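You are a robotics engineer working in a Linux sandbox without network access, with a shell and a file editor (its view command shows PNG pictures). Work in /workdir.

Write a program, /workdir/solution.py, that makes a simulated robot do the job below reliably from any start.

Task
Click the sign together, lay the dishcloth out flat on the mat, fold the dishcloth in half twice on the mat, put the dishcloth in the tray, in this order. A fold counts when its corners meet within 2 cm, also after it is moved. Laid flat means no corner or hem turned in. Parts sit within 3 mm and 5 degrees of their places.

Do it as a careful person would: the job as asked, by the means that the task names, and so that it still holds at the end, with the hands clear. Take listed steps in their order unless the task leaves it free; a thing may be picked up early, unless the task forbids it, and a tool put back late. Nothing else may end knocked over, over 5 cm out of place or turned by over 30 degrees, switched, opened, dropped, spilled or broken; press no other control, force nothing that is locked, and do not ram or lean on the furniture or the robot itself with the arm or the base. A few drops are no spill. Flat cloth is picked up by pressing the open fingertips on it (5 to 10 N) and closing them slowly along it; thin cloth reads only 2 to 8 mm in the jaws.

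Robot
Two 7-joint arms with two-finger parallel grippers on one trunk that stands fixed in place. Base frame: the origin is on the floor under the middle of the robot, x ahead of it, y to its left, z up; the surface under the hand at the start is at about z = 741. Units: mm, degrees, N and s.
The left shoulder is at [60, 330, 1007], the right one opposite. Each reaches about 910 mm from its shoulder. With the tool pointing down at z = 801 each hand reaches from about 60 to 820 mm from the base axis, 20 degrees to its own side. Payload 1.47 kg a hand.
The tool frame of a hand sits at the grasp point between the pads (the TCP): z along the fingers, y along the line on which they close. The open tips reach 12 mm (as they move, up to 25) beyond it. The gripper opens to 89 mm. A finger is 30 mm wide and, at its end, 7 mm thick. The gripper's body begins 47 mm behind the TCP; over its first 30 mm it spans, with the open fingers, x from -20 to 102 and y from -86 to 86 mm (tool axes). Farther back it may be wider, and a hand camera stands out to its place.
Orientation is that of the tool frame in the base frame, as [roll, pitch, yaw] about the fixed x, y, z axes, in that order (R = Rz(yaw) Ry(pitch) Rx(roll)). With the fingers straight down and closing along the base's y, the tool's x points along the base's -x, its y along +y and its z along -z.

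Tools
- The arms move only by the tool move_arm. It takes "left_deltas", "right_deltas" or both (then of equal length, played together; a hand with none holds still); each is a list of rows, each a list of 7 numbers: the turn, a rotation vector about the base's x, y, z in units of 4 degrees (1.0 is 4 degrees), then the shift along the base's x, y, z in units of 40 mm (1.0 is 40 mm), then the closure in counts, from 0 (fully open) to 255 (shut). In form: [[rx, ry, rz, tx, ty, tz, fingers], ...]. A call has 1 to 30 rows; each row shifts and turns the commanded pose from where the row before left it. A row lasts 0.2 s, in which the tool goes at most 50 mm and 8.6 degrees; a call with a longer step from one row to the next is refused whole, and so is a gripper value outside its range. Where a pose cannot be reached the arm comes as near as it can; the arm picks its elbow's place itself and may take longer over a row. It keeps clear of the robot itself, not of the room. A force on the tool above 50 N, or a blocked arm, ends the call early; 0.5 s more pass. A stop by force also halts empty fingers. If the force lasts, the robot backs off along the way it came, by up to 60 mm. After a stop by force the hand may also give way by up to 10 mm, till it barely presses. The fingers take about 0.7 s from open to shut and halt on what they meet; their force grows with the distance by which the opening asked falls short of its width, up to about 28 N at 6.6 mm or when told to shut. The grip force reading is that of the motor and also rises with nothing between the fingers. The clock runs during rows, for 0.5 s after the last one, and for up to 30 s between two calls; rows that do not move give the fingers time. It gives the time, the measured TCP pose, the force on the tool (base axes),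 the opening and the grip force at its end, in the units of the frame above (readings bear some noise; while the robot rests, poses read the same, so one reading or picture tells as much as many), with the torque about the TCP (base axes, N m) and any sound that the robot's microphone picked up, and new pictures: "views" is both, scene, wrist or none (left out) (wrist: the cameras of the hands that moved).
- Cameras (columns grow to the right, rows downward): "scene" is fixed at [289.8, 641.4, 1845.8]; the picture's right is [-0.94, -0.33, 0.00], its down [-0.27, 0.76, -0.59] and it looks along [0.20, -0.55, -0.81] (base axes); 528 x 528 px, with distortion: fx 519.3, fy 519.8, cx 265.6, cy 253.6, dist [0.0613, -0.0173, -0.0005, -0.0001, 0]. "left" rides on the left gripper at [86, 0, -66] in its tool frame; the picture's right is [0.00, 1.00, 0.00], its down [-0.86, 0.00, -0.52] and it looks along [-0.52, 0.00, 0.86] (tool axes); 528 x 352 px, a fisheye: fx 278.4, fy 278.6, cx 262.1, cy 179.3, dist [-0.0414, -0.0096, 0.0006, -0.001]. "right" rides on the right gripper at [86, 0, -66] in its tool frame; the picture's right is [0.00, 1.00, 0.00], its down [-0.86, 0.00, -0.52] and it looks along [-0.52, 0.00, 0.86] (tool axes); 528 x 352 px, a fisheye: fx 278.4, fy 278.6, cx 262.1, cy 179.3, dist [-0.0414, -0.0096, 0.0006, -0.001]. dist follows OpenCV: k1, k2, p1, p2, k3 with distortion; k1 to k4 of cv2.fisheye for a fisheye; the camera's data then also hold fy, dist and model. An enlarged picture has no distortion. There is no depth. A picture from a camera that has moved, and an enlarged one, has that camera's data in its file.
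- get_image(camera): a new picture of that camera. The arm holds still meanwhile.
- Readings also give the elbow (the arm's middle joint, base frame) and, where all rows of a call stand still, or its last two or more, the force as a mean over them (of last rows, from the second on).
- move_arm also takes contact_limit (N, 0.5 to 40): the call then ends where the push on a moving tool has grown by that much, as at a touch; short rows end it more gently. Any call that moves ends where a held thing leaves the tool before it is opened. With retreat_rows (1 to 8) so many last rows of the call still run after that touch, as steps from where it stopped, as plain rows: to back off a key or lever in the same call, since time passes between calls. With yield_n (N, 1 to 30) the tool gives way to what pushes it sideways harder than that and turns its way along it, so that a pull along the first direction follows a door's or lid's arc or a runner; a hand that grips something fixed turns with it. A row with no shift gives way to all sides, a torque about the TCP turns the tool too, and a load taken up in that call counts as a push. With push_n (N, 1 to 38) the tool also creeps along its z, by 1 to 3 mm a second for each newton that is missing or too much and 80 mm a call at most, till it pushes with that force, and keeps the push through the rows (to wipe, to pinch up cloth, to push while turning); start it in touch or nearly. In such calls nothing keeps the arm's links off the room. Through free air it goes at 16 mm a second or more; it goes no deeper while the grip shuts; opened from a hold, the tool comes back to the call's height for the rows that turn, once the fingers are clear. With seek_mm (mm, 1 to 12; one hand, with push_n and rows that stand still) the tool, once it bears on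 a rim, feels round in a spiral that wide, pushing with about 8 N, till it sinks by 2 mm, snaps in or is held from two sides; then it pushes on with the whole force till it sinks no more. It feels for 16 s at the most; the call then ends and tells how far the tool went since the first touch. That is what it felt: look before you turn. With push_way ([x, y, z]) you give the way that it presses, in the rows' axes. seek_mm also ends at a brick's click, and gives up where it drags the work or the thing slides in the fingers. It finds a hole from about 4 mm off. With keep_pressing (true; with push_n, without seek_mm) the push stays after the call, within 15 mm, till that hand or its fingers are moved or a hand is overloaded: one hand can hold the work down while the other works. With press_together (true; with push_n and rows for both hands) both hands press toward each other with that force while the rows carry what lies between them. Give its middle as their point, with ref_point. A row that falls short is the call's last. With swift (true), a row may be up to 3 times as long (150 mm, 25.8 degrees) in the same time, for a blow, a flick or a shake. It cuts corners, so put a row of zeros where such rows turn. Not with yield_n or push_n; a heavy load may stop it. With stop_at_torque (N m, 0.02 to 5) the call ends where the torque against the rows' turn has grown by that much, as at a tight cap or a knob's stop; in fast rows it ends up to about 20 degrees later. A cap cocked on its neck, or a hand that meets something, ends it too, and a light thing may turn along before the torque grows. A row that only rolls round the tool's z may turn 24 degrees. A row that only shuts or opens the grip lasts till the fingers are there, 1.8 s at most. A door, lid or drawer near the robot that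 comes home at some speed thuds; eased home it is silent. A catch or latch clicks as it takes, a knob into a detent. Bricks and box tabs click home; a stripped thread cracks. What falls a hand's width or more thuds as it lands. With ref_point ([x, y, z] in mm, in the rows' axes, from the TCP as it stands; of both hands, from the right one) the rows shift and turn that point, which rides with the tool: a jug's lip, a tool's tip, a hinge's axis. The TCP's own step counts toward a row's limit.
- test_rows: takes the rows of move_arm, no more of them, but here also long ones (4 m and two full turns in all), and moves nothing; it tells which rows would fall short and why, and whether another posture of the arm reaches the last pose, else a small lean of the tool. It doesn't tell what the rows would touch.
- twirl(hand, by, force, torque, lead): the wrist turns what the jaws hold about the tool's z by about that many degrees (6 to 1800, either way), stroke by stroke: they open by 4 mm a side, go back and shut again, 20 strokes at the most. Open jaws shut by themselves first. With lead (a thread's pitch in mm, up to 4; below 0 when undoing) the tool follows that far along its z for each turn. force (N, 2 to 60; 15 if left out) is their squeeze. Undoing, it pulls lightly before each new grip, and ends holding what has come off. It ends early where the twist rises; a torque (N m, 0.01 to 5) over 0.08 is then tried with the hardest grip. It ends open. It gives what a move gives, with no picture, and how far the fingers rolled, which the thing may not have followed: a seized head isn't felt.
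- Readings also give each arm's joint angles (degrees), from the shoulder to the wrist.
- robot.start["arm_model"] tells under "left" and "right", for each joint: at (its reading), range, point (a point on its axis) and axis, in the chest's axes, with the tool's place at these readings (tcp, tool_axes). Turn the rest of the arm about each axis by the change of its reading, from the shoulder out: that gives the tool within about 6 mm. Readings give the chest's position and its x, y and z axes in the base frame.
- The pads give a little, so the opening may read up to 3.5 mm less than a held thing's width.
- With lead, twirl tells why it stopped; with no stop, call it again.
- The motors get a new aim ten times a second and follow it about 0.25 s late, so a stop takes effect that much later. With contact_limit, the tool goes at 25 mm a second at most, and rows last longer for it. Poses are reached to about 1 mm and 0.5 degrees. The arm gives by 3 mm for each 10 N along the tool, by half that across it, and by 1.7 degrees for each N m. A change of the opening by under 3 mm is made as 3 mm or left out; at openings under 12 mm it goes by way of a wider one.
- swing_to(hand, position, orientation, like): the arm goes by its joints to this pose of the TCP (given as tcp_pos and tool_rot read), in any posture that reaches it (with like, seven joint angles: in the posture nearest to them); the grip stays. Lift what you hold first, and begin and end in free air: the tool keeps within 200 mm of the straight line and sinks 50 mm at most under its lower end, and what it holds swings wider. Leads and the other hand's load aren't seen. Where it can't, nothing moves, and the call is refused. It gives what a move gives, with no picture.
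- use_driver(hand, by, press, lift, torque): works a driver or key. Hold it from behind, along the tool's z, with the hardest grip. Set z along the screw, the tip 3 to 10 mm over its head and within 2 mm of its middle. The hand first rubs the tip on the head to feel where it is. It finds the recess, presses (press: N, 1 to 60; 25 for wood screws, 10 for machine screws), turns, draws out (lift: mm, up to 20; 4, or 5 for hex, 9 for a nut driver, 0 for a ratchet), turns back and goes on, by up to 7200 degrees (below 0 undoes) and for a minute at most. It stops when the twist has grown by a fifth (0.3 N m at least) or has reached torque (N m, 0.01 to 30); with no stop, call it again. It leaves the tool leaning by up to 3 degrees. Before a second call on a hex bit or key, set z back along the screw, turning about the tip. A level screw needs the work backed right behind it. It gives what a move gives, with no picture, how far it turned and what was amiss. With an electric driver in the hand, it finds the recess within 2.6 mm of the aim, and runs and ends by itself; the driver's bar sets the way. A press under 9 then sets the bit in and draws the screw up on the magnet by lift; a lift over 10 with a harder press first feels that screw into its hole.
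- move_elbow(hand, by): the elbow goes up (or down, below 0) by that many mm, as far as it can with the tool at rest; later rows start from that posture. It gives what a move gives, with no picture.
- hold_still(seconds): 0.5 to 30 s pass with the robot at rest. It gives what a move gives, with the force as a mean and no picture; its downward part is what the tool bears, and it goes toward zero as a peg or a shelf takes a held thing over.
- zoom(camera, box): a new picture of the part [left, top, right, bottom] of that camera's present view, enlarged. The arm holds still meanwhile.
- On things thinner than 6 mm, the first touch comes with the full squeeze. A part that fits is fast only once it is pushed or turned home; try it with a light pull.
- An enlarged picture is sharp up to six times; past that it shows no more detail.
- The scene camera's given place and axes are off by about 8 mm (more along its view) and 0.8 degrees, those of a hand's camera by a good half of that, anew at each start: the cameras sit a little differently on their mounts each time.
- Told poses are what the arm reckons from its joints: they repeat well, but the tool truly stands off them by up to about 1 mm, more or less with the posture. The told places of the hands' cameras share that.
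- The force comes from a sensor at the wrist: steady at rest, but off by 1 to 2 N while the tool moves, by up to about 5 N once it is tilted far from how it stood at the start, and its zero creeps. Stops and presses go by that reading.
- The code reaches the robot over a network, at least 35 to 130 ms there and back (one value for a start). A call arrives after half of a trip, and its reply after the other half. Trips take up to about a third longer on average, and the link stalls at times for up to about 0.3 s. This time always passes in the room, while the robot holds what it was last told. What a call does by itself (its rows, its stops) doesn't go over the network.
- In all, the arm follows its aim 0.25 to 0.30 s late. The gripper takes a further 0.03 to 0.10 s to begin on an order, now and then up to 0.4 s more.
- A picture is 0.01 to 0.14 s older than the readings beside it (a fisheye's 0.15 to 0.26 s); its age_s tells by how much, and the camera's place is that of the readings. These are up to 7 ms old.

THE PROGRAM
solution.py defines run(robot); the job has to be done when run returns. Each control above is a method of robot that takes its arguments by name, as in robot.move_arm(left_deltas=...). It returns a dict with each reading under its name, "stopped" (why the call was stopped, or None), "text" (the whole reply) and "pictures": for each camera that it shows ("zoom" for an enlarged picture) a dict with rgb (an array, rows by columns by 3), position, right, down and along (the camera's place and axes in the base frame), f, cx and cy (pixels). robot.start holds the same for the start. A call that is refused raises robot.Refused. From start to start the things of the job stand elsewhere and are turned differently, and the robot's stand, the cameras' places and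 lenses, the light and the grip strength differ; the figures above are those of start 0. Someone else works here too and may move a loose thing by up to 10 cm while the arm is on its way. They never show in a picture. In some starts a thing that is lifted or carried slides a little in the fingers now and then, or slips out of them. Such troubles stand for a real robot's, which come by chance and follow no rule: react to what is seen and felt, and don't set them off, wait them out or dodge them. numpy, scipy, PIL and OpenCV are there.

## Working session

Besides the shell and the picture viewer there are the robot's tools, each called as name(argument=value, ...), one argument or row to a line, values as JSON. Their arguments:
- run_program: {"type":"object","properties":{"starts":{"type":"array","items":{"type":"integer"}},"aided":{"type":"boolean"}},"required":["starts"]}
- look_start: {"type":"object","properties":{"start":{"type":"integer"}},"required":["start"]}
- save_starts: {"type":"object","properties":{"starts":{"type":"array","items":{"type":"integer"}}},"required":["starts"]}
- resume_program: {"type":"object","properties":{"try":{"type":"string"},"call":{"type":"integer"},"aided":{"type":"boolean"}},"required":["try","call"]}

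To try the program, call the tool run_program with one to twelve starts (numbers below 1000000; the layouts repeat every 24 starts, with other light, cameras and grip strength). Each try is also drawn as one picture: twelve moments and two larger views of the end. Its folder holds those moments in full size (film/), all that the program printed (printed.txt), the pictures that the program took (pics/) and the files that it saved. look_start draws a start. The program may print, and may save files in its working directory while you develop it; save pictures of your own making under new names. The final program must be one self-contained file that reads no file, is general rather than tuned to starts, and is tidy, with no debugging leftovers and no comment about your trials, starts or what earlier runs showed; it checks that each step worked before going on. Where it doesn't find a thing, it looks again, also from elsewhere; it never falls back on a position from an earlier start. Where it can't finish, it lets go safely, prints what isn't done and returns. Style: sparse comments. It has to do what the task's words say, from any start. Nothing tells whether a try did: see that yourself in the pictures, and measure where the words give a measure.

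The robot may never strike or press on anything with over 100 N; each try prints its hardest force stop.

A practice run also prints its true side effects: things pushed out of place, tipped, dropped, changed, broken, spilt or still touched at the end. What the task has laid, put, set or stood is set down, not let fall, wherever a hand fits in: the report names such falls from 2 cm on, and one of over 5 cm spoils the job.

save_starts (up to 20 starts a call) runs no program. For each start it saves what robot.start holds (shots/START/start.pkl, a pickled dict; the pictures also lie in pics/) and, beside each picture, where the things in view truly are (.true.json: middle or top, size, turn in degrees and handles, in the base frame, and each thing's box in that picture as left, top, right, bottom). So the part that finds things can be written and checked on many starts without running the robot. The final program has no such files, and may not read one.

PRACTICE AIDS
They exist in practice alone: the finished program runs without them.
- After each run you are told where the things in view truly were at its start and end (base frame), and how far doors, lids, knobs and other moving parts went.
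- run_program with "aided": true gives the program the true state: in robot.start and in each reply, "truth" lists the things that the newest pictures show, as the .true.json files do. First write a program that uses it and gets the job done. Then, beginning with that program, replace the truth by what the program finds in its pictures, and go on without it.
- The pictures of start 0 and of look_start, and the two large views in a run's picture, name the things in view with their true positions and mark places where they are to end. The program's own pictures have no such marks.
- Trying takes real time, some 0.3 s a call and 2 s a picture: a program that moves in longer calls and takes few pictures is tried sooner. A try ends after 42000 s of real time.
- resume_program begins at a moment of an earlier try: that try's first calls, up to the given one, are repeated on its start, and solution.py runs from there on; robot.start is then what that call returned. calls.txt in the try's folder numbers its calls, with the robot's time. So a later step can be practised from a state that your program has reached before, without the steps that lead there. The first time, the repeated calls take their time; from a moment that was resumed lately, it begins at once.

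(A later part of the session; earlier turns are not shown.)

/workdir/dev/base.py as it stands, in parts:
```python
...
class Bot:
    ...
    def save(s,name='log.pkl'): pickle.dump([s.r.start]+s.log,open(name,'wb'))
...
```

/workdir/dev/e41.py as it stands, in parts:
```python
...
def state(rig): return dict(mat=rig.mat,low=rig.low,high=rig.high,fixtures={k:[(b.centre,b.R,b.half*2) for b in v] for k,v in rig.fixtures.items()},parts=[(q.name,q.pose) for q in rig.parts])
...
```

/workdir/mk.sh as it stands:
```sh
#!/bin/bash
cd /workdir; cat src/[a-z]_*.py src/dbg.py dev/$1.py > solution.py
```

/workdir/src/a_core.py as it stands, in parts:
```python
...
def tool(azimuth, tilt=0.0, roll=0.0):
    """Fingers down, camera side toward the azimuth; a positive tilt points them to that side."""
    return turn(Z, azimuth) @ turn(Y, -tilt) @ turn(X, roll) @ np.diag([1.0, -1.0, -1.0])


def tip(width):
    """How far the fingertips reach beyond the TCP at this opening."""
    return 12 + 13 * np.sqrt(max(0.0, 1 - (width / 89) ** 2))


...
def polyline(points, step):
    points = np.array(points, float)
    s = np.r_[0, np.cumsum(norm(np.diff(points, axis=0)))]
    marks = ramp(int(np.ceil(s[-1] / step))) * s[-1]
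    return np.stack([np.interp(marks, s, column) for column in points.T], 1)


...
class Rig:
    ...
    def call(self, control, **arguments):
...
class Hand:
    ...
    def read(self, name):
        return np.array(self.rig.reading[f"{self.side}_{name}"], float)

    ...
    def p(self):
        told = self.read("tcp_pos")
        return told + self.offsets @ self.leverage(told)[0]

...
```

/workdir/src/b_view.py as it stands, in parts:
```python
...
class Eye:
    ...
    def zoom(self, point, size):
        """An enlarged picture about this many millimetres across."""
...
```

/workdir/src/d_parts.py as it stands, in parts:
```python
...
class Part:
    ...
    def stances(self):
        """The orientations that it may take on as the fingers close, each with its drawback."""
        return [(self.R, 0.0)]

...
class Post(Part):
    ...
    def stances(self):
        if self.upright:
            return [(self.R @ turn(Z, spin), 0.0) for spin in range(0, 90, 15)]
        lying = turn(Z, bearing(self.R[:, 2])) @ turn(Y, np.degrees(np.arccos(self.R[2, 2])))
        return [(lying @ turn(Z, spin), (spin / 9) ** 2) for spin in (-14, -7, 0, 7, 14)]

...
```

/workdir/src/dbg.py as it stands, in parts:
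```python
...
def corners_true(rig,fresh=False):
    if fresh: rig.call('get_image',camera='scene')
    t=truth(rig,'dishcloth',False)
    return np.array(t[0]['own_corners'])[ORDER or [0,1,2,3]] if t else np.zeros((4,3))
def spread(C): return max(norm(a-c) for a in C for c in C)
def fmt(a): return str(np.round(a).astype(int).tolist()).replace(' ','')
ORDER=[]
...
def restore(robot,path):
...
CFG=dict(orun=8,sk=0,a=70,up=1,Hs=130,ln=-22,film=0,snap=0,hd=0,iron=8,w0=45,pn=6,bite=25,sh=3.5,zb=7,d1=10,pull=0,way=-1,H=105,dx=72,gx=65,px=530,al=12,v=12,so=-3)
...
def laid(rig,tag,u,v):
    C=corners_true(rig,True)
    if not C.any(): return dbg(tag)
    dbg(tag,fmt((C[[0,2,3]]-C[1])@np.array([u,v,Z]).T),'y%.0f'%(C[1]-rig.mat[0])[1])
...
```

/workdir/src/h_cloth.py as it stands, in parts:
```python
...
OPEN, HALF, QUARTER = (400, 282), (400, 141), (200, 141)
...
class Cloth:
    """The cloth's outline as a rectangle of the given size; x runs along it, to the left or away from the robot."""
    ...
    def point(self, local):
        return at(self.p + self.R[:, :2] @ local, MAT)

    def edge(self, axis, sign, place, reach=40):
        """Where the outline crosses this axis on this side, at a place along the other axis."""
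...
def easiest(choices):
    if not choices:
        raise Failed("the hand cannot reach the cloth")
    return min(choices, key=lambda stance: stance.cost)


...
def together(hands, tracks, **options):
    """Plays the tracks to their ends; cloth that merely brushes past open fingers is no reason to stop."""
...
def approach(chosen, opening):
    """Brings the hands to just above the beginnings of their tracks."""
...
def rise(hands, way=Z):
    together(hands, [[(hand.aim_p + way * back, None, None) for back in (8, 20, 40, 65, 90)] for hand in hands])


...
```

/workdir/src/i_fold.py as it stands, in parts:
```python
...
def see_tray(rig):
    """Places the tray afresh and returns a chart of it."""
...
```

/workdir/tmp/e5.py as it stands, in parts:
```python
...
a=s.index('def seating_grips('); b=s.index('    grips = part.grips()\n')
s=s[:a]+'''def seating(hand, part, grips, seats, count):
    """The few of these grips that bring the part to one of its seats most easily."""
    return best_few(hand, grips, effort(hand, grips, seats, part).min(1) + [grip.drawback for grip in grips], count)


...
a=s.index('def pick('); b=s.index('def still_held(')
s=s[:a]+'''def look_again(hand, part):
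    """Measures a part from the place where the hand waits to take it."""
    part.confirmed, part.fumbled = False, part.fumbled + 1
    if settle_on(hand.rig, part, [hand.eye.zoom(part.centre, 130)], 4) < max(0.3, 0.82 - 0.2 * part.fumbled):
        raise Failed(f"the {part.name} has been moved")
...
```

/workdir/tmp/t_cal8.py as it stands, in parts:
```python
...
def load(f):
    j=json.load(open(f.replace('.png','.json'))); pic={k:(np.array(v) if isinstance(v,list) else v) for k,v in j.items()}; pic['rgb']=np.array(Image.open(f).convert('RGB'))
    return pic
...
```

```bash
cd /workdir; for r in 169 172 173 174 175; do echo == $r; grep -E "pressed|slid|risen| up |level" runs/${r}_*/log.txt | cut -c1-200 | head -9; done; grep -n "^CFG" runs/174*/solution.py; for s in 72 77 80 82; do echo; grep -E "way|tray m|scoop|miss" runs/198_start$s/log.txt | cut -c1-90 | tail -12; wc -l runs/198_start$s/calls.txt; done
```

```text
== 169
#14 level [-2.]
#15 pressed [[-3,-5,-5],[3,0,2],[-18,-18,-5]] y-329
#17 slid [[-3,-4,-7],[3,-1,1],[-20,-15,-15]] y-327
== 172
#14 level [-0.]
#15 pressed [[547,-382,745],[543,-377,750],[540,-379,751],[564,-392,746]] [517,-431,769] -172 [0,1,1]
#18 slid [[529,-378,752],[525,-375,759],[523,-377,760],[548,-385,745]] [504,-428,768] -168 [0,0,3]
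#21 up [[529,-378,752],[525,-375,759],[522,-377,760],[547,-386,746]] [503,-428,769] -168 [0,0,0]
#24 up [[529,-378,752],[525,-375,759],[522,-377,760],[547,-386,747]] [503,-428,772] -168 [0,0,0]
#27 up [[529,-378,752],[525,-375,759],[522,-377,760],[547,-386,747]] [503,-428,776] -168 [0,1,0]
#30 risen [[529,-378,753],[525,-375,759],[523,-376,760],[531,-380,757]] [503,-428,865] -168 [0,0,0]
== 173
#14 level [-10.]
#15 level [3.]
#16 pressed [[547,-381,745],[544,-377,749],[541,-379,751],[566,-392,745]] [518,-431,768] -172 [-1,1,3]
#18 slid [[545,-376,751],[542,-373,758],[539,-374,760],[563,-385,746]] [516,-424,767] -172 [0,-1,4]
#20 risen [[545,-376,752],[541,-373,759],[539,-374,760],[546,-378,757]] [515,-423,856] -172 [0,1,0]
== 174
#14 level [-13.]
#15 level [-15.]
#16 level [-2.]
#17 pressed [[547,-381,745],[544,-377,749],[541,-379,751],[566,-392,745]] [518,-431,768] -173 [-1,0,3]
#19 slid [[542,-379,747],[538,-376,754],[535,-377,755],[561,-388,746]] [518,-432,768] -167 [0,1,3]
#21 risen [[542,-379,747],[538,-376,754],[536,-377,755],[561,-388,748]] [518,-431,857] -166 [0,1,0]
== 175
#14 level [8.]
#15 level [-1.]
#16 pressed [[569,-375,745],[565,-366,749],[569,-365,751],[583,-373,750]] [530,-407,768] -180 [-1,0,3]
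#18 slid [[554,-368,746],[549,-362,757],[553,-362,759],[567,-365,752]] [518,-402,768] -175 [1,0,3]
#20 risen [[553,-368,747],[549,-362,758],[553,-361,760],[567,-364,753]] [516,-403,857] -175 [0,0,0]
#34 level [3.]
#35 pressed [[553,-368,747],[549,-362,758],[553,-361,760],[567,-365,753]] [520,-405,769] -175 [0,0,1]
#37 slid [[538,-365,752],[533,-359,763],[537,-359,764],[552,-361,759]] [507,-401,768] -170 [1,-1,4]
#39 risen [[537,-364,754],[533,-358,764],[537,-358,767],[547,-358,765]] [506,-401,857] -170 [0,0,0]
2750:CFG=dict(ro=70,rx=160,ry=70,rp=3,sk=0,a=70,up=1,Hs=130,ln=-22,film=0,snap=0,hd=0,iron=8,w0=45,pn=6,bite=25,sh=3.5,zb=7,d1=11,pull=0,way=-1,H=105,dx=62,gx=65,px=530,al=12,v=12,so=-3)

#94 miss 0.9 roll 2.14 [ 541.2 -258.3  764.1] [-4.7 -1.4 11.8]
#96 scoop 7.5 6.8
#150 way 16.8 [-0.03  0.21 -0.98] heading -81
#155 miss -2.6 roll 4.87 [ 509.3 -103.   767.6] [-4.1 -3.3 11.9]
#157 scoop 8.5 4.1
#174 tray m0.93 a1.00 yaw 100 [[12,-3,-5],[5,-6,1],[-13,-16,-5]] SPREAD 28
#190 tray m0.92 a0.99 yaw 100 [[12,-1,-3],[6,-3,0],[-14,-11,-9]] SPREAD 29
191 runs/198_start72/calls.txt

#73 miss -0.1 roll 2.14 [ 491.5 -214.5  764. ] [-5.2 -1.6 11.2]
#75 scoop 6.5 4.8
#127 way 16.8 [-0.03  0.21 -0.98] heading -81
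#132 miss -8.5 roll 4.87 [462.4 -57.9 767.4] [-2.6 -1.9 10.6]
#133 miss -1.0 roll 4.45 [462.3 -57.5 767.2] [-2.6 -2.6 10.5]
#135 scoop 6.8 3.7
#152 tray m0.93 a1.02 yaw 100 [[-2,-4,-6],[-1,-5,0],[-18,-18,1]] SPREAD 26
#171 tray m0.93 a1.01 yaw 102 [[-2,-5,-6],[-1,-3,0],[-17,-16,-5]] SPREAD 24
172 runs/198_start77/calls.txt

#161 miss 0.4 roll 4.87 [462.6  -5.  767.3] [-3.5 -3.3 11.4]
#163 scoop 6.8 2.4
#165 FAILED not all layers of the cloth were taken < scoop put_away into_tray persist do_c
#212 way 16.9 [-0.01  0.21 -0.98] heading -88
#217 miss -0.8 roll 4.53 [456.1  -0.9 767.2] [-4.4 -3.6 10.9]
#219 scoop 3.2 2.4
#221 FAILED not all layers of the cloth were taken < scoop put_away into_tray persist do_c
#268 way 16.9 [-0.01  0.21 -0.98] heading -88
#273 miss -1.6 roll 4.23 [458.3   1.6 766.8] [-3.3 -3.1 11.2]
#275 scoop 4.4 4.0
#292 tray m0.92 a0.99 yaw 90 [[1,-5,-2],[-6,-11,1],[-16,-21,3]] SPREAD 27
#310 tray m0.91 a0.98 yaw 90 [[1,-4,-4],[-6,-10,-1],[-17,-18,1]] SPREAD 25
311 runs/198_start80/calls.txt

#70 miss -8.6 roll 2.14 [ 516.  -215.3  764.4] [-4.2 -1.   9.5]
#71 miss -3.5 roll 1.70 [ 516.1 -215.1  764.3] [-5.  -1.1 11.4]
#73 scoop 8.4 6.0
#130 way 17.8 [-0.01  0.21 -0.98] heading -87
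#135 miss -1.7 roll 4.87 [509.6 -56.7 767.2] [-3.1 -2.2 10. ]
#137 scoop 4.5 3.6
#153 tray m0.90 a0.95 yaw 90 [[-4,-5,-4],[3,1,1],[-4,-10,15]] SPREAD 20
#173 tray m0.90 a0.95 yaw 90 [[-3,-4,-8],[4,1,1],[12,3,10]] SPREAD 24
174 runs/198_start82/calls.txt
```

```bash
cd /workdir; python3 - <<'E'
from PIL import Image
import glob
W=Image.new('RGB',(1600,800))
for i,s in enumerate((72,77,80,82)):
    fs=sorted(glob.glob('runs/198_start%d/pics/*zoom.png'%s))[-2:]
    for j,f in enumerate(fs):
        im=Image.open(f); im.thumbnail((400,400)); W.paste(im,(i*400,j*400))
W.save('tmp/a.png')
E
sed -n 125,156p runs/198_start77/calls.txt | tr '\n' ';'
```

```text
125 231.8 s hold_still;126 231.9 s get_image;127 232.8 s get_image;128 235.0 s move_arm;129 236.9 s swing_to;130 238.5 s move_arm;131 239.9 s move_arm;132 241.7 s move_arm;133 243.5 s move_arm;134 247.3 s move_arm;135 249.1 s move_arm;136 249.1 s get_image;137 255.7 s move_arm;138 262.5 s move_arm;139 263.5 s move_arm;140 263.6 s get_image;141 266.6 s move_arm;142 268.1 s move_arm;143 269.8 s move_arm;144 270.6 s move_arm;145 271.8 s move_arm;146 273.9 s swing_to;147 275.3 s hold_still;148 275.3 s get_image;149 276.8 s swing_to;150 278.2 s hold_still;151 278.3 s get_image;152 279.5 s get_image;153 279.6 s zoom;154 280.6 s move_arm;155 283.4 s swing_to;156 285.0 s move_arm;
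```

View /workdir/tmp/a.png

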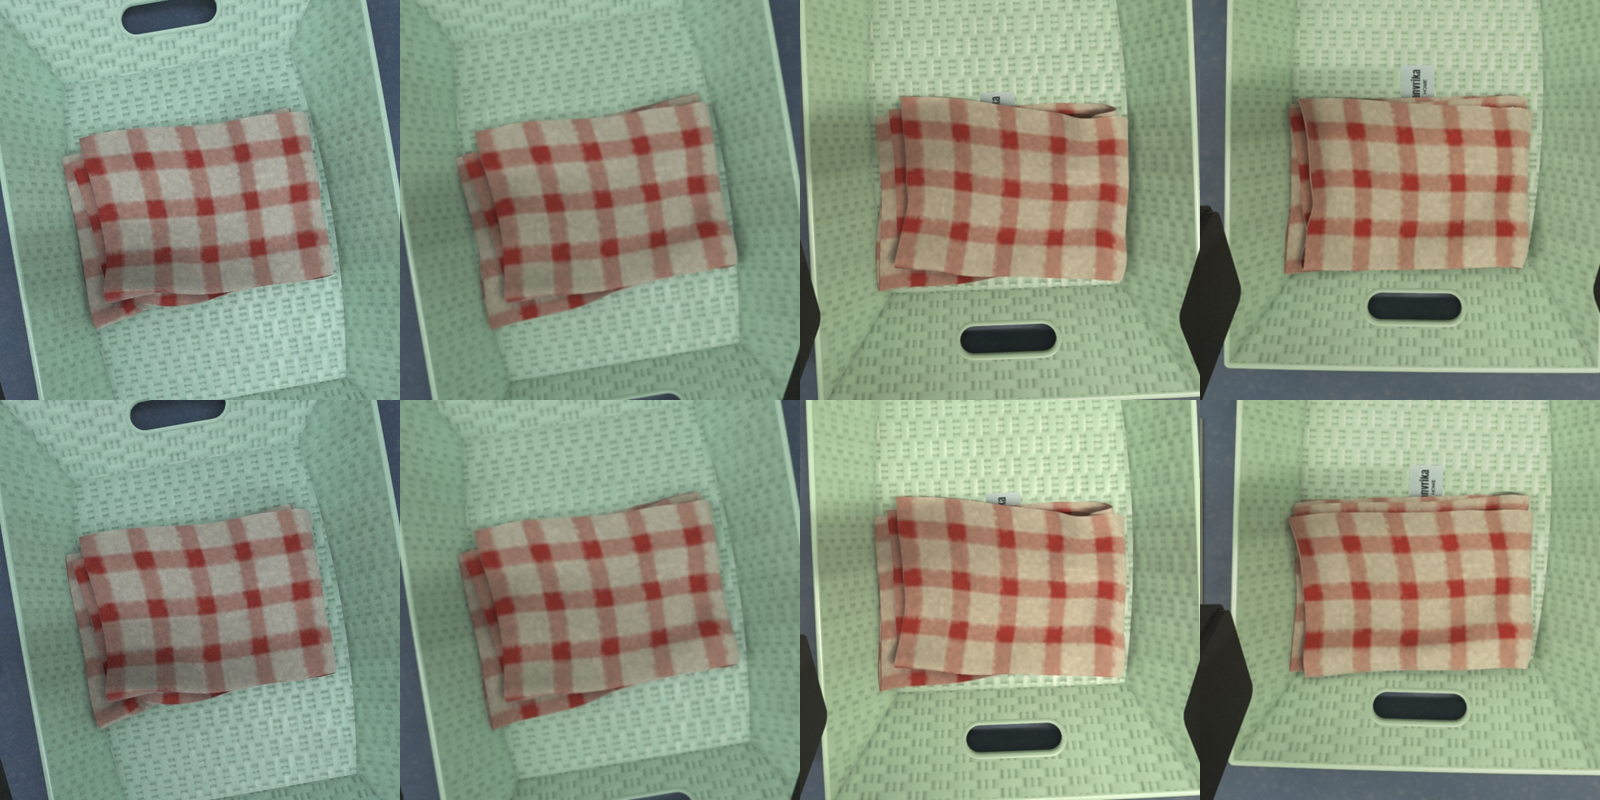

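```bash
cd /workdir; cat > dev/e80.py <<'E'
def resumed(robot):
    name,line=open('/workdir/dev/cfgs.txt').read().strip().split(' ',1); CFG.update(eval('dict(%s)'%line))
    n=int(name.split('start')[1])
    if 'arm_model' not in robot.start:
        robot.start['arm_model']=pickle.load(open('/workdir/shots/%d/start.pkl'%(n%24),'rb'))['arm_model']
    for s in ('left','right'): robot.start.setdefault('pictures',{}).update(robot.get_image(camera=s)['pictures'])
    robot.start.update({k:v for k,v in robot.hold_still(seconds=.5).items() if k!='pictures'})
    rig=restore(robot,'/workdir/runs/%s/state.pkl'%name); ORDER[:]=[3,2,1,0]
    return rig
def tell(rig,tag):
    rig.call('get_image',camera='right'); C=corners_true(rig)
    print(tag,fmt((C[[0,2,3]]-C[1])*(-1,1,1)),'S%.0f'%spread(C),fmt(C[1]),'tip %.1f'%(rig.right.p[2]-tip(rig.right.width)-744),rig.right.force)
def brush(rig,laid,a,b,h,opening,spin,step=4):
    hand=rig.right
    way=[laid.point(q)+Z*(3+h+tip(opening)) for q in [a,*polyline([a,b],step)]]
    stance=easiest(stances(hand,[[(p+Z*10,tool(laid.yaw+spin+s)) for p in way] for s in (0,180)],opening))
    approach([stance],opening)
    together([hand],[hand.line(way[0],step=3)+[(None,None,None)]*2]); tell(rig,' down')
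    together([hand],[[(p,None,None) for p in way]]); tell(rig,' slid')
    rise([hand]); tell(rig,' up')
def run(robot):
    rig=resumed(robot)
    for k,args in enumerate(CFG['do']):
        cloth=Cloth(see_tray(rig),QUARTER); rig.right.eye.zoom(cloth.p,300); tell(rig,str(args))
        C=corners_true(rig)
        if (C[2]-C[3])[0]>-6 and not CFG.get('all'): return
        brush(rig,cloth,*args)
    cloth=Cloth(see_tray(rig),QUARTER); rig.right.eye.zoom(cloth.p,300)
E
./mk.sh e80; echo '198_start77 do=[((55,-30),(60,80),9,0,0),((55,-30),(60,80),7,0,0),((55,-30),(60,80),5.5,0,0)]' > dev/cfgs.txt
```

```text
(no output)
```

resume_program(
  try="198_start77",
  call=153,
  aided=true,
)

```text
start 77: the program ran to its end; ended at 315 s after 30 calls; force stops 0; side effects: none; picture: runs/199_start77/film.png
truly, at the start (base frame, mm): card frame middle [683.0, -55.0, 768.0], turned -178.0 degrees; offer card middle [697.0, 162.0, 778.0], turned -103.0 degrees; header clip middle [634.0, 251.0, 755.0], turned 95.0 degrees; sign post middle [738.0, -223.0, 749.0], turned 125.0 degrees; sign post middle [677.0, -166.0, 749.0], turned -86.0 degrees; dishcloth middle [400.0, 307.0, 739.0], its own corners [[221.0, 406.0, 675.0], [227.0, 132.0, 738.0], [622.0, 213.0, 741.0], [561.0, 488.0, 741.0]], 100% lying open; mat top [440.0, -50.0, 741.0], turned -90.0 degrees; show tray top [524.0, -487.0, 744.0], turned -81.0 degrees; sign foot middle [665.0, 50.0, 752.0], turned -90.0 degrees; card block middle [696.0, 162.0, 750.0], turned -103.0 degrees; tray middle [524.0, -487.0, 771.0], turned -81.0 degrees
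truly, at the end (base frame, mm): card frame middle [683.0, -55.0, 768.0], turned -178.0 degrees; offer card middle [697.0, 162.0, 778.0], turned -103.0 degrees; header clip middle [634.0, 251.0, 755.0], turned 95.0 degrees; sign post middle [738.0, -223.0, 749.0], turned 125.0 degrees; sign post middle [677.0, -166.0, 749.0], turned -86.0 degrees; dishcloth middle [504.0, -486.0, 750.0], its own corners [[497.0, -378.0, 763.0], [545.0, -380.0, 753.0], [546.0, -375.0, 753.0], [549.0, -379.0, 746.0]], 28% lying open; mat top [440.0, -50.0, 741.0], turned -90.0 degrees; show tray top [524.0, -487.0, 744.0], turned -81.0 degrees; tray middle [524.0, -487.0, 771.0], turned -81.0 degrees
((55, -30), (60, 80), 9, 0, 0) [[-3,-4,-6],[-2,-5,0],[-21,-15,1]] S26 [552,-376,751] tip 272.9 [-0.5  0.5  0.3]
 down [[-3,-4,-6],[-2,-5,0],[-21,-15,1]] S26 [552,-376,751] tip 8.8 [-0.4  0.4  0.3]
 slid [[-3,-4,-7],[1,-5,0],[49,-3,10]] S55 [546,-375,753] tip 9.2 [-0.2  0.4  0.4]
 up [[-3,-4,-7],[1,-5,0],[49,-3,10]] S55 [546,-375,753] tip 99.1 [-0.5  0.3 -0.2]
((55, -30), (60, 80), 7, 0, 0) [[-3,-4,-7],[1,-5,0],[49,-3,10]] S55 [546,-375,753] tip 272.9 [-0.3  0.4  0.5]
```

```bash
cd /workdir
echo '198_start77 all=1,do=[((55,-10),(58,4),7,0,0),((55,0),(53,-10),7,0,0),((55,-10),(57,0),5,0,0),((55,0),(53,-10),4,0,0),((55,-10),(57,0),9,0,0),((55,0),(61,0),7,0,0)]' > dev/cfgs.txt
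```

```text
(no output)
```

resume_program(
  try="198_start77",
  call=153,
  aided=true,
)

```text
start 77: the program ran to its end; ended at 415 s after 119 calls; force stops 0; side effects: none; picture: runs/200_start77/film.png
truly, at the start (base frame, mm): card frame middle [683.0, -55.0, 768.0], turned -178.0 degrees; offer card middle [697.0, 162.0, 778.0], turned -103.0 degrees; header clip middle [634.0, 251.0, 755.0], turned 95.0 degrees; sign post middle [738.0, -223.0, 749.0], turned 125.0 degrees; sign post middle [677.0, -166.0, 749.0], turned -86.0 degrees; dishcloth middle [400.0, 307.0, 739.0], its own corners [[221.0, 406.0, 675.0], [227.0, 132.0, 738.0], [622.0, 213.0, 741.0], [561.0, 488.0, 741.0]], 100% lying open; mat top [440.0, -50.0, 741.0], turned -90.0 degrees; show tray top [524.0, -487.0, 744.0], turned -81.0 degrees; sign foot middle [665.0, 50.0, 752.0], turned -90.0 degrees; card block middle [696.0, 162.0, 750.0], turned -103.0 degrees; tray middle [524.0, -487.0, 771.0], turned -81.0 degrees
truly, at the end (base frame, mm): card frame middle [683.0, -55.0, 768.0], turned -178.0 degrees; offer card middle [697.0, 162.0, 778.0], turned -103.0 degrees; header clip middle [634.0, 251.0, 755.0], turned 95.0 degrees; sign post middle [738.0, -223.0, 749.0], turned 125.0 degrees; sign post middle [677.0, -166.0, 749.0], turned -86.0 degrees; dishcloth middle [519.0, -489.0, 749.0], its own corners [[580.0, -393.0, 752.0], [562.0, -383.0, 749.0], [561.0, -377.0, 747.0], [563.0, -382.0, 745.0]], 28% lying open; mat top [440.0, -50.0, 741.0], turned -90.0 degrees; show tray top [524.0, -487.0, 744.0], turned -81.0 degrees; tray middle [524.0, -487.0, 771.0], turned -81.0 degrees
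((55, -10), (58, 4), 7, 0, 0) [[-3,-4,-6],[-2,-5,0],[-21,-15,1]] S26 [552,-376,751] tip 272.9 [-0.6  0.6  0.3]
 down [[-3,-4,-6],[-2,-5,0],[-21,-15,0]] S26 [552,-376,751] tip 6.8 [-0.5  0.3  0.2]
 slid [[-3,-4,-6],[-2,-5,0],[-18,-14,1]] S23 [552,-376,751] tip 7.0 [-0.3  0.4  0.4]
 up [[-3,-4,-6],[-2,-5,0],[-18,-14,1]] S23 [552,-376,751] tip 97.5 [-0.3  0.3  0.3]
((55, 0), (53, -10), 7, 0, 0) [[-3,-4,-6],[-2,-5,0],[-18,-14,1]] S23 [552,-376,751] tip 273.5 [-0.5  0.2  0.3]
 down [[-3,-4,-6],[-2,-5,0],[-18,-14,1]] S23 [552,-376,751] tip 6.5 [-0.2  0.4  0.2]
 slid [[-3,-4,-6],[-2,-5,0],[-25,-16,-5]] S30 [552,-376,751] tip 6.7 [-0.4  0.2  0.2]
 up [[-3,-4,-6],[-2,-5,0],[-25,-17,-6]] S31 [552,-376,751] tip 97.1 [-0.4  0.3  0. ]
((55, -10), (57, 0), 5, 0, 0) [[-3,-4,-6],[-2,-5,0],[-25,-17,-6]] S31 [552,-376,751] tip 273.2 [-0.3  0.6  0.4]
 down [[-3,-4,-6],[-2,-5,0],[-25,-17,-6]] S31 [552,-376,751] tip 5.3 [-0.3  0.4  0.4]
 slid [[-3,-4,-6],[-2,-5,1],[-20,-13,0]] S24 [548,-375,752] tip 4.8 [-0.1  0.4  0.7]
 up [[-3,-4,-7],[-2,-5,0],[-20,-13,-1]] S24 [548,-375,753] tip 94.8 [-0.3  0.6 -0.1]
((55, 0), (53, -10), 4, 0, 0) [[-3,-4,-7],[-2,-5,0],[-20,-13,-1]] S24 [548,-375,753] tip 273.3 [-0.4  0.6  0.2]
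 down [[-3,-4,-7],[-2,-5,0],[-20,-13,-2]] S24 [548,-375,753] tip 4.5 [-0.3  0.9  1.4]
 slid [[-2,-5,-2],[-1,-6,2],[-19,-15,3]] S24 [561,-377,747] tip 4.4 [-0.9  0.   2. ]
 up [[-2,-5,-2],[-1,-6,2],[-19,-16,5]] S25 [561,-377,747] tip 93.8 [-0.3  0.6  0.1]
((55, -10), (57, 0), 9, 0, 0) [[-2,-5,-2],[-1,-6,2],[-19,-16,5]] S25 [561,-377,747] tip 273.5 [-0.3  0.7  0.4]
 down [[-2,-5,-2],[-1,-6,2],[-19,-16,5]] S25 [561,-377,747] tip 9.4 [-0.3  0.6  0.1]
 slid [[-2,-5,-2],[-1,-6,2],[-19,-16,5]] S25 [561,-377,747] tip 9.4 [-0.2  0.5  0.1]
 up [[-2,-5,-2],[-1,-6,2],[-19,-16,5]] S25 [561,-377,747] tip 98.9 [-0.5  0.4  0.1]
((55, 0), (61, 0), 7, 0, 0) [[-2,-5,-2],[-1,-6,2],[-19,-16,5]] S25 [561,-377,747] tip 273.2 [-0.2  0.5  0.2]
 down [[-2,-5,-2],[-1,-6,2],[-19,-15,5]] S25 [561,-377,747] tip 7.0 [-0.3  0.6  0.2]
 slid [[-2,-5,-2],[-1,-6,2],[-19,-15,5]] S25 [561,-377,747] tip 7.3 [-0.3  0.5  0. ]
 up [[-2,-5,-2],[-1,-6,2],[-19,-16,5]] S25 [561,-377,747] tip 97.1 [-0.4  0.5  0. ]
```

```bash
cd /workdir; python3 - <<'E'
s=open('dev/e80.py').read()
s=s.replace("        brush(rig,cloth,*args)","        e=cloth.edge(1,1,75,30); print(' edges %.0f %.0f'%(e,cloth.edge(1,-1,75,30)))\n        o=np.array([0,e-70.5])*CFG.get('rel',0); brush(rig,cloth,args[0]+o,args[1]+o,*args[2:])")
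open('dev/e80.py','w').write(s)
E
./mk.sh e80; echo '198_start77 rel=1,do=[((60,-110),(60,-78),2.5,0,0),((60,-110),(60,-72),2.5,0,0),((60,-110),(60,-66),5,0,0)]' > dev/cfgs.txt
```

```text
(no output)
```

resume_program(
  try="198_start77",
  call=153,
  aided=true,
)

```text
start 77: the program ran to its end; ended at 357 s after 65 calls; force stops 0; side effects: none; picture: runs/201_start77/film.png
truly, at the start (base frame, mm): card frame middle [683.0, -55.0, 768.0], turned -178.0 degrees; offer card middle [697.0, 162.0, 778.0], turned -103.0 degrees; header clip middle [634.0, 251.0, 755.0], turned 95.0 degrees; sign post middle [738.0, -223.0, 749.0], turned 125.0 degrees; sign post middle [677.0, -166.0, 749.0], turned -86.0 degrees; dishcloth middle [400.0, 307.0, 739.0], its own corners [[221.0, 406.0, 675.0], [227.0, 132.0, 738.0], [622.0, 213.0, 741.0], [561.0, 488.0, 741.0]], 100% lying open; mat top [440.0, -50.0, 741.0], turned -90.0 degrees; show tray top [524.0, -487.0, 744.0], turned -81.0 degrees; sign foot middle [665.0, 50.0, 752.0], turned -90.0 degrees; card block middle [696.0, 162.0, 750.0], turned -103.0 degrees; tray middle [524.0, -487.0, 771.0], turned -81.0 degrees
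truly, at the end (base frame, mm): card frame middle [683.0, -55.0, 768.0], turned -178.0 degrees; offer card middle [697.0, 162.0, 778.0], turned -103.0 degrees; header clip middle [634.0, 251.0, 755.0], turned 95.0 degrees; sign post middle [738.0, -223.0, 749.0], turned 125.0 degrees; sign post middle [677.0, -166.0, 749.0], turned -86.0 degrees; dishcloth middle [512.0, -490.0, 749.0], its own corners [[558.0, -393.0, 749.0], [547.0, -381.0, 751.0], [545.0, -376.0, 751.0], [548.0, -380.0, 745.0]], 28% lying open; mat top [440.0, -50.0, 741.0], turned -90.0 degrees; show tray top [524.0, -487.0, 744.0], turned -81.0 degrees; tray middle [524.0, -487.0, 771.0], turned -81.0 degrees
((60, -110), (60, -78), 2.5, 0, 0) [[-3,-4,-6],[-2,-5,0],[-21,-15,1]] S26 [552,-376,751] tip 273.1 [-0.6  0.5  0.3]
 edges 77 -76
 down [[-3,-4,-6],[-2,-5,0],[-21,-15,1]] S26 [552,-376,751] tip 2.6 [-0.3  0.3  0.2]
 slid [[-3,-4,-6],[-2,-5,0],[-9,-18,0]] S20 [552,-376,751] tip 2.2 [-0.4  0.3  0.3]
 up [[-3,-4,-6],[-2,-5,0],[-20,-15,0]] S25 [552,-376,751] tip 92.2 [-0.3  0.4  0. ]
((60, -110), (60, -72), 2.5, 0, 0) [[-3,-4,-6],[-2,-5,0],[-20,-15,0]] S25 [552,-376,751] tip 273.1 [-0.3  0.4  0.3]
 edges 77 -75
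 down [[-3,-4,-6],[-2,-5,0],[-20,-15,0]] S25 [552,-376,751] tip 2.4 [-0.3  0.3  0.2]
 slid [[-2,-4,-5],[0,-6,1],[-7,-19,0]] S20 [548,-376,750] tip 2.3 [-0.3  0.5  0.4]
 up [[-2,-4,-6],[-1,-5,0],[-22,-16,0]] S27 [548,-376,751] tip 92.3 [-0.5  0.3 -0.3]
((60, -110), (60, -66), 5, 0, 0) [[-2,-4,-6],[-1,-5,0],[-22,-16,0]] S27 [548,-376,751] tip 273.4 [-0.6  0.4  0.2]
 edges 79 -75
 down [[-2,-4,-6],[-1,-5,0],[-22,-16,0]] S27 [548,-376,751] tip 4.8 [-0.4  0.4 -0.1]
 slid [[-2,-5,-5],[0,-6,1],[-1,-21,0]] S21 [545,-376,750] tip 5.2 [-0.2  0.4  0.2]
 up [[-3,-4,-6],[-2,-5,0],[-13,-17,-2]] S21 [545,-376,751] tip 95.1 [-0.2  0.4  0.1]
```

```bash
cd /workdir; echo '198_start77 rel=1,all=1,do=[((60,-15),(62,y),9,0,0) for y in (14,21,28,35,42,49)]' > dev/cfgs.txt
```

```text
(no output)
```

resume_program(
  try="198_start77",
  call=153,
  aided=true,
)

```text
start 77: the program ran to its end; ended at 425 s after 119 calls; force stops 0; side effects: none; picture: runs/202_start77/film.png
truly, at the start (base frame, mm): card frame middle [683.0, -55.0, 768.0], turned -178.0 degrees; offer card middle [697.0, 162.0, 778.0], turned -103.0 degrees; header clip middle [634.0, 251.0, 755.0], turned 95.0 degrees; sign post middle [738.0, -223.0, 749.0], turned 125.0 degrees; sign post middle [677.0, -166.0, 749.0], turned -86.0 degrees; dishcloth middle [400.0, 307.0, 739.0], its own corners [[221.0, 406.0, 675.0], [227.0, 132.0, 738.0], [622.0, 213.0, 741.0], [561.0, 488.0, 741.0]], 100% lying open; mat top [440.0, -50.0, 741.0], turned -90.0 degrees; show tray top [524.0, -487.0, 744.0], turned -81.0 degrees; sign foot middle [665.0, 50.0, 752.0], turned -90.0 degrees; card block middle [696.0, 162.0, 750.0], turned -103.0 degrees; tray middle [524.0, -487.0, 771.0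], turned -81.0 degrees
truly, at the end (base frame, mm): card frame middle [683.0, -55.0, 768.0], turned -178.0 degrees; offer card middle [697.0, 162.0, 778.0], turned -103.0 degrees; header clip middle [634.0, 251.0, 755.0], turned 95.0 degrees; sign post middle [738.0, -223.0, 749.0], turned 125.0 degrees; sign post middle [677.0, -166.0, 749.0], turned -86.0 degrees; dishcloth middle [494.0, -488.0, 751.0], its own corners [[460.0, -383.0, 764.0], [525.0, -379.0, 758.0], [526.0, -375.0, 759.0], [529.0, -378.0, 752.0]], 28% lying open; mat top [440.0, -50.0, 741.0], turned -90.0 degrees; show tray top [524.0, -487.0, 744.0], turned -81.0 degrees; tray middle [524.0, -487.0, 771.0], turned -81.0 degrees
((60, -15), (62, 14), 9, 0, 0) [[-3,-4,-6],[-2,-5,0],[-21,-15,1]] S26 [552,-376,751] tip 273.2 [-0.5  0.6  0.3]
 edges 77 -76
 down [[-3,-4,-6],[-2,-5,0],[-21,-15,1]] S26 [552,-376,751] tip 8.4 [-0.4  0.4  0.3]
 slid [[-2,-4,-6],[-2,-5,0],[0,-7,2]] S9 [552,-376,751] tip 9.1 [-0.3  0.6  0.3]
 up [[-3,-4,-6],[-2,-5,0],[-2,-7,2]] S9 [552,-376,751] tip 99.2 [-0.6  0.3  0.4]
((60, -15), (62, 21), 9, 0, 0) [[-3,-4,-6],[-2,-5,0],[-2,-7,2]] S9 [552,-376,751] tip 273.3 [-0.4  0.3  0.5]
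 edges 71 -69
 down [[-3,-4,-6],[-2,-5,0],[-2,-7,2]] S9 [552,-376,751] tip 8.8 [-0.3  0.3  0.4]
 slid [[-2,-4,-6],[-1,-5,0],[11,-4,1]] S15 [552,-376,751] tip 9.2 [0.  0.4 0.2]
 up [[-3,-4,-6],[-2,-5,0],[9,-4,3]] S15 [552,-376,751] tip 98.5 [-0.3  0.3 -0.1]
((60, -15), (62, 28), 9, 0, 0) [[-3,-4,-6],[-2,-5,0],[9,-4,3]] S15 [552,-376,751] tip 273.3 [-0.4  0.3  0.3]
 edges 70 -70
 down [[-3,-4,-6],[-2,-5,0],[9,-4,3]] S15 [552,-376,751] tip 9.1 [-0.2  0.5  0.3]
 slid [[-3,-4,-6],[-2,-5,1],[48,-3,9]] S53 [549,-376,751] tip 8.9 [-0.4  0.4  0.2]
 up [[-3,-4,-6],[-2,-5,1],[30,-1,6]] S35 [549,-376,751] tip 98.9 [0.  0.4 0. ]
((60, -15), (62, 35), 9, 0, 0) [[-3,-4,-6],[-2,-5,1],[30,-1,6]] S35 [549,-376,751] tip 272.8 [-0.5  0.5  0.3]
 edges 70 -70
 down [[-3,-4,-6],[-2,-5,1],[30,-1,6]] S35 [549,-376,751] tip 9.3 [-0.2  0.5  0.3]
 slid [[-3,-4,-7],[-1,-6,0],[58,-4,11]] S64 [548,-375,752] tip 9.0 [-0.3  0.6  0.2]
 up [[-3,-4,-7],[-1,-6,0],[45,-2,10]] S51 [548,-375,752] tip 99.2 [-0.4  0.6 -0.2]
((60, -15), (62, 42), 9, 0, 0) [[-3,-4,-7],[-1,-6,0],[45,-2,10]] S51 [548,-375,752] tip 273.0 [-0.3  0.7  0.2]
 edges 76 -73
 down [[-3,-4,-7],[-1,-6,0],[45,-2,10]] S51 [548,-375,752] tip 8.9 [-0.2  0.6  0.2]
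 slid [[-3,-3,-7],[1,-4,0],[65,-6,9]] S70 [537,-375,756] tip 9.5 [-0.2  0.4  0.2]
 up [[-3,-3,-7],[1,-4,0],[54,-5,8]] S59 [537,-375,756] tip 99.1 [-0.2  0.4  0.2]
((60, -15), (62, 49), 9, 0, 0) [[-3,-3,-7],[1,-4,0],[54,-5,8]] S59 [537,-375,756] tip 273.1 [-0.3  0.4  0.3]
 edges 77 -74
 down [[-3,-3,-7],[1,-4,0],[54,-5,8]] S59 [537,-375,756] tip 8.5 [-0.3  0.6  0.2]
 slid [[-3,-3,-7],[1,-4,-1],[74,-9,7]] S78 [526,-375,759] tip 9.0 [-0.1  0.6  0. ]
 up [[-3,-3,-7],[1,-4,-1],[66,-8,5]] S70 [526,-375,759] tip 99.3 [-0.3  0.5  0. ]
```

```bash
cd /workdir; cp tmp/final_197.py solution.py; wc solution.py; diff -r src tmp/src_197 && echo same; grep -n "def straighten" -A60 src/i_fold.py; cat dev/e80.py; cat dev/cfgs.txt
```

```text
  2638  16863 128080 solution.py
same
229:def straighten(rig, laid):
230-    """Strokes the top sheet toward the open end, which pulls out any twist that it got on the way."""
231-    hand, opening = rig.right, 70
232-    way = [laid.point((60 + d, -12)) + Z * (12 + tip(opening)) for d in range(9)]
233-    stance = easiest(stances(hand, [[(p, tool(laid.yaw + spin)) for p in way] for spin in (0, 180)], opening))
234-    approach([stance], opening)
235-    together([hand], [[(None, None, None)] * 3])
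236-    bear_on([hand], 3)
237-    together([hand], [[(at(p, hand.aim_p[2]), None, None) for p in way]], push_n=3, push_way=DOWN)
238-    rise([hand])
def resumed(robot):
    name,line=open('/workdir/dev/cfgs.txt').read().strip().split(' ',1); CFG.update(eval('dict(%s)'%line))
    n=int(name.split('start')[1])
    if 'arm_model' not in robot.start:
        robot.start['arm_model']=pickle.load(open('/workdir/shots/%d/start.pkl'%(n%24),'rb'))['arm_model']
    for s in ('left','right'): robot.start.setdefault('pictures',{}).update(robot.get_image(camera=s)['pictures'])
    robot.start.update({k:v for k,v in robot.hold_still(seconds=.5).items() if k!='pictures'})
    rig=restore(robot,'/workdir/runs/%s/state.pkl'%name); ORDER[:]=[3,2,1,0]
    return rig
def tell(rig,tag):
    rig.call('get_image',camera='right'); C=corners_true(rig)
    print(tag,fmt((C[[0,2,3]]-C[1])*(-1,1,1)),'S%.0f'%spread(C),fmt(C[1]),'tip %.1f'%(rig.right.p[2]-tip(rig.right.width)-744),rig.right.force)
def brush(rig,laid,a,b,h,opening,spin,step=4):
    hand=rig.right
    way=[laid.point(q)+Z*(3+h+tip(opening)) for q in [a,*polyline([a,b],step)]]
    stance=easiest(stances(hand,[[(p+Z*10,tool(laid.yaw+spin+s)) for p in way] for s in (0,180)],opening))
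    approach([stance],opening)
    together([hand],[hand.line(way[0],step=3)+[(None,None,None)]*2]); tell(rig,' down')
    together([hand],[[(p,None,None) for p in way]]); tell(rig,' slid')
    rise([hand]); tell(rig,' up')
def run(robot):
    rig=resumed(robot)
    for k,args in enumerate(CFG['do']):
        cloth=Cloth(see_tray(rig),QUARTER); rig.right.eye.zoom(cloth.p,300); tell(rig,str(args))
        C=corners_true(rig)
        if (C[2]-C[3])[0]>-6 and not CFG.get('all'): return
        e=cloth.edge(1,1,75,30); print(' edges %.0f %.0f'%(e,cloth.edge(1,-1,75,30)))
        o=np.array([0,e-70.5])*CFG.get('rel',0); brush(rig,cloth,args[0]+o,args[1]+o,*args[2:])
    cloth=Cloth(see_tray(rig),QUARTER); rig.right.eye.zoom(cloth.p,300)
198_start77 rel=1,all=1,do=[((60,-15),(62,y),9,0,0) for y in (14,21,28,35,42,49)]
```

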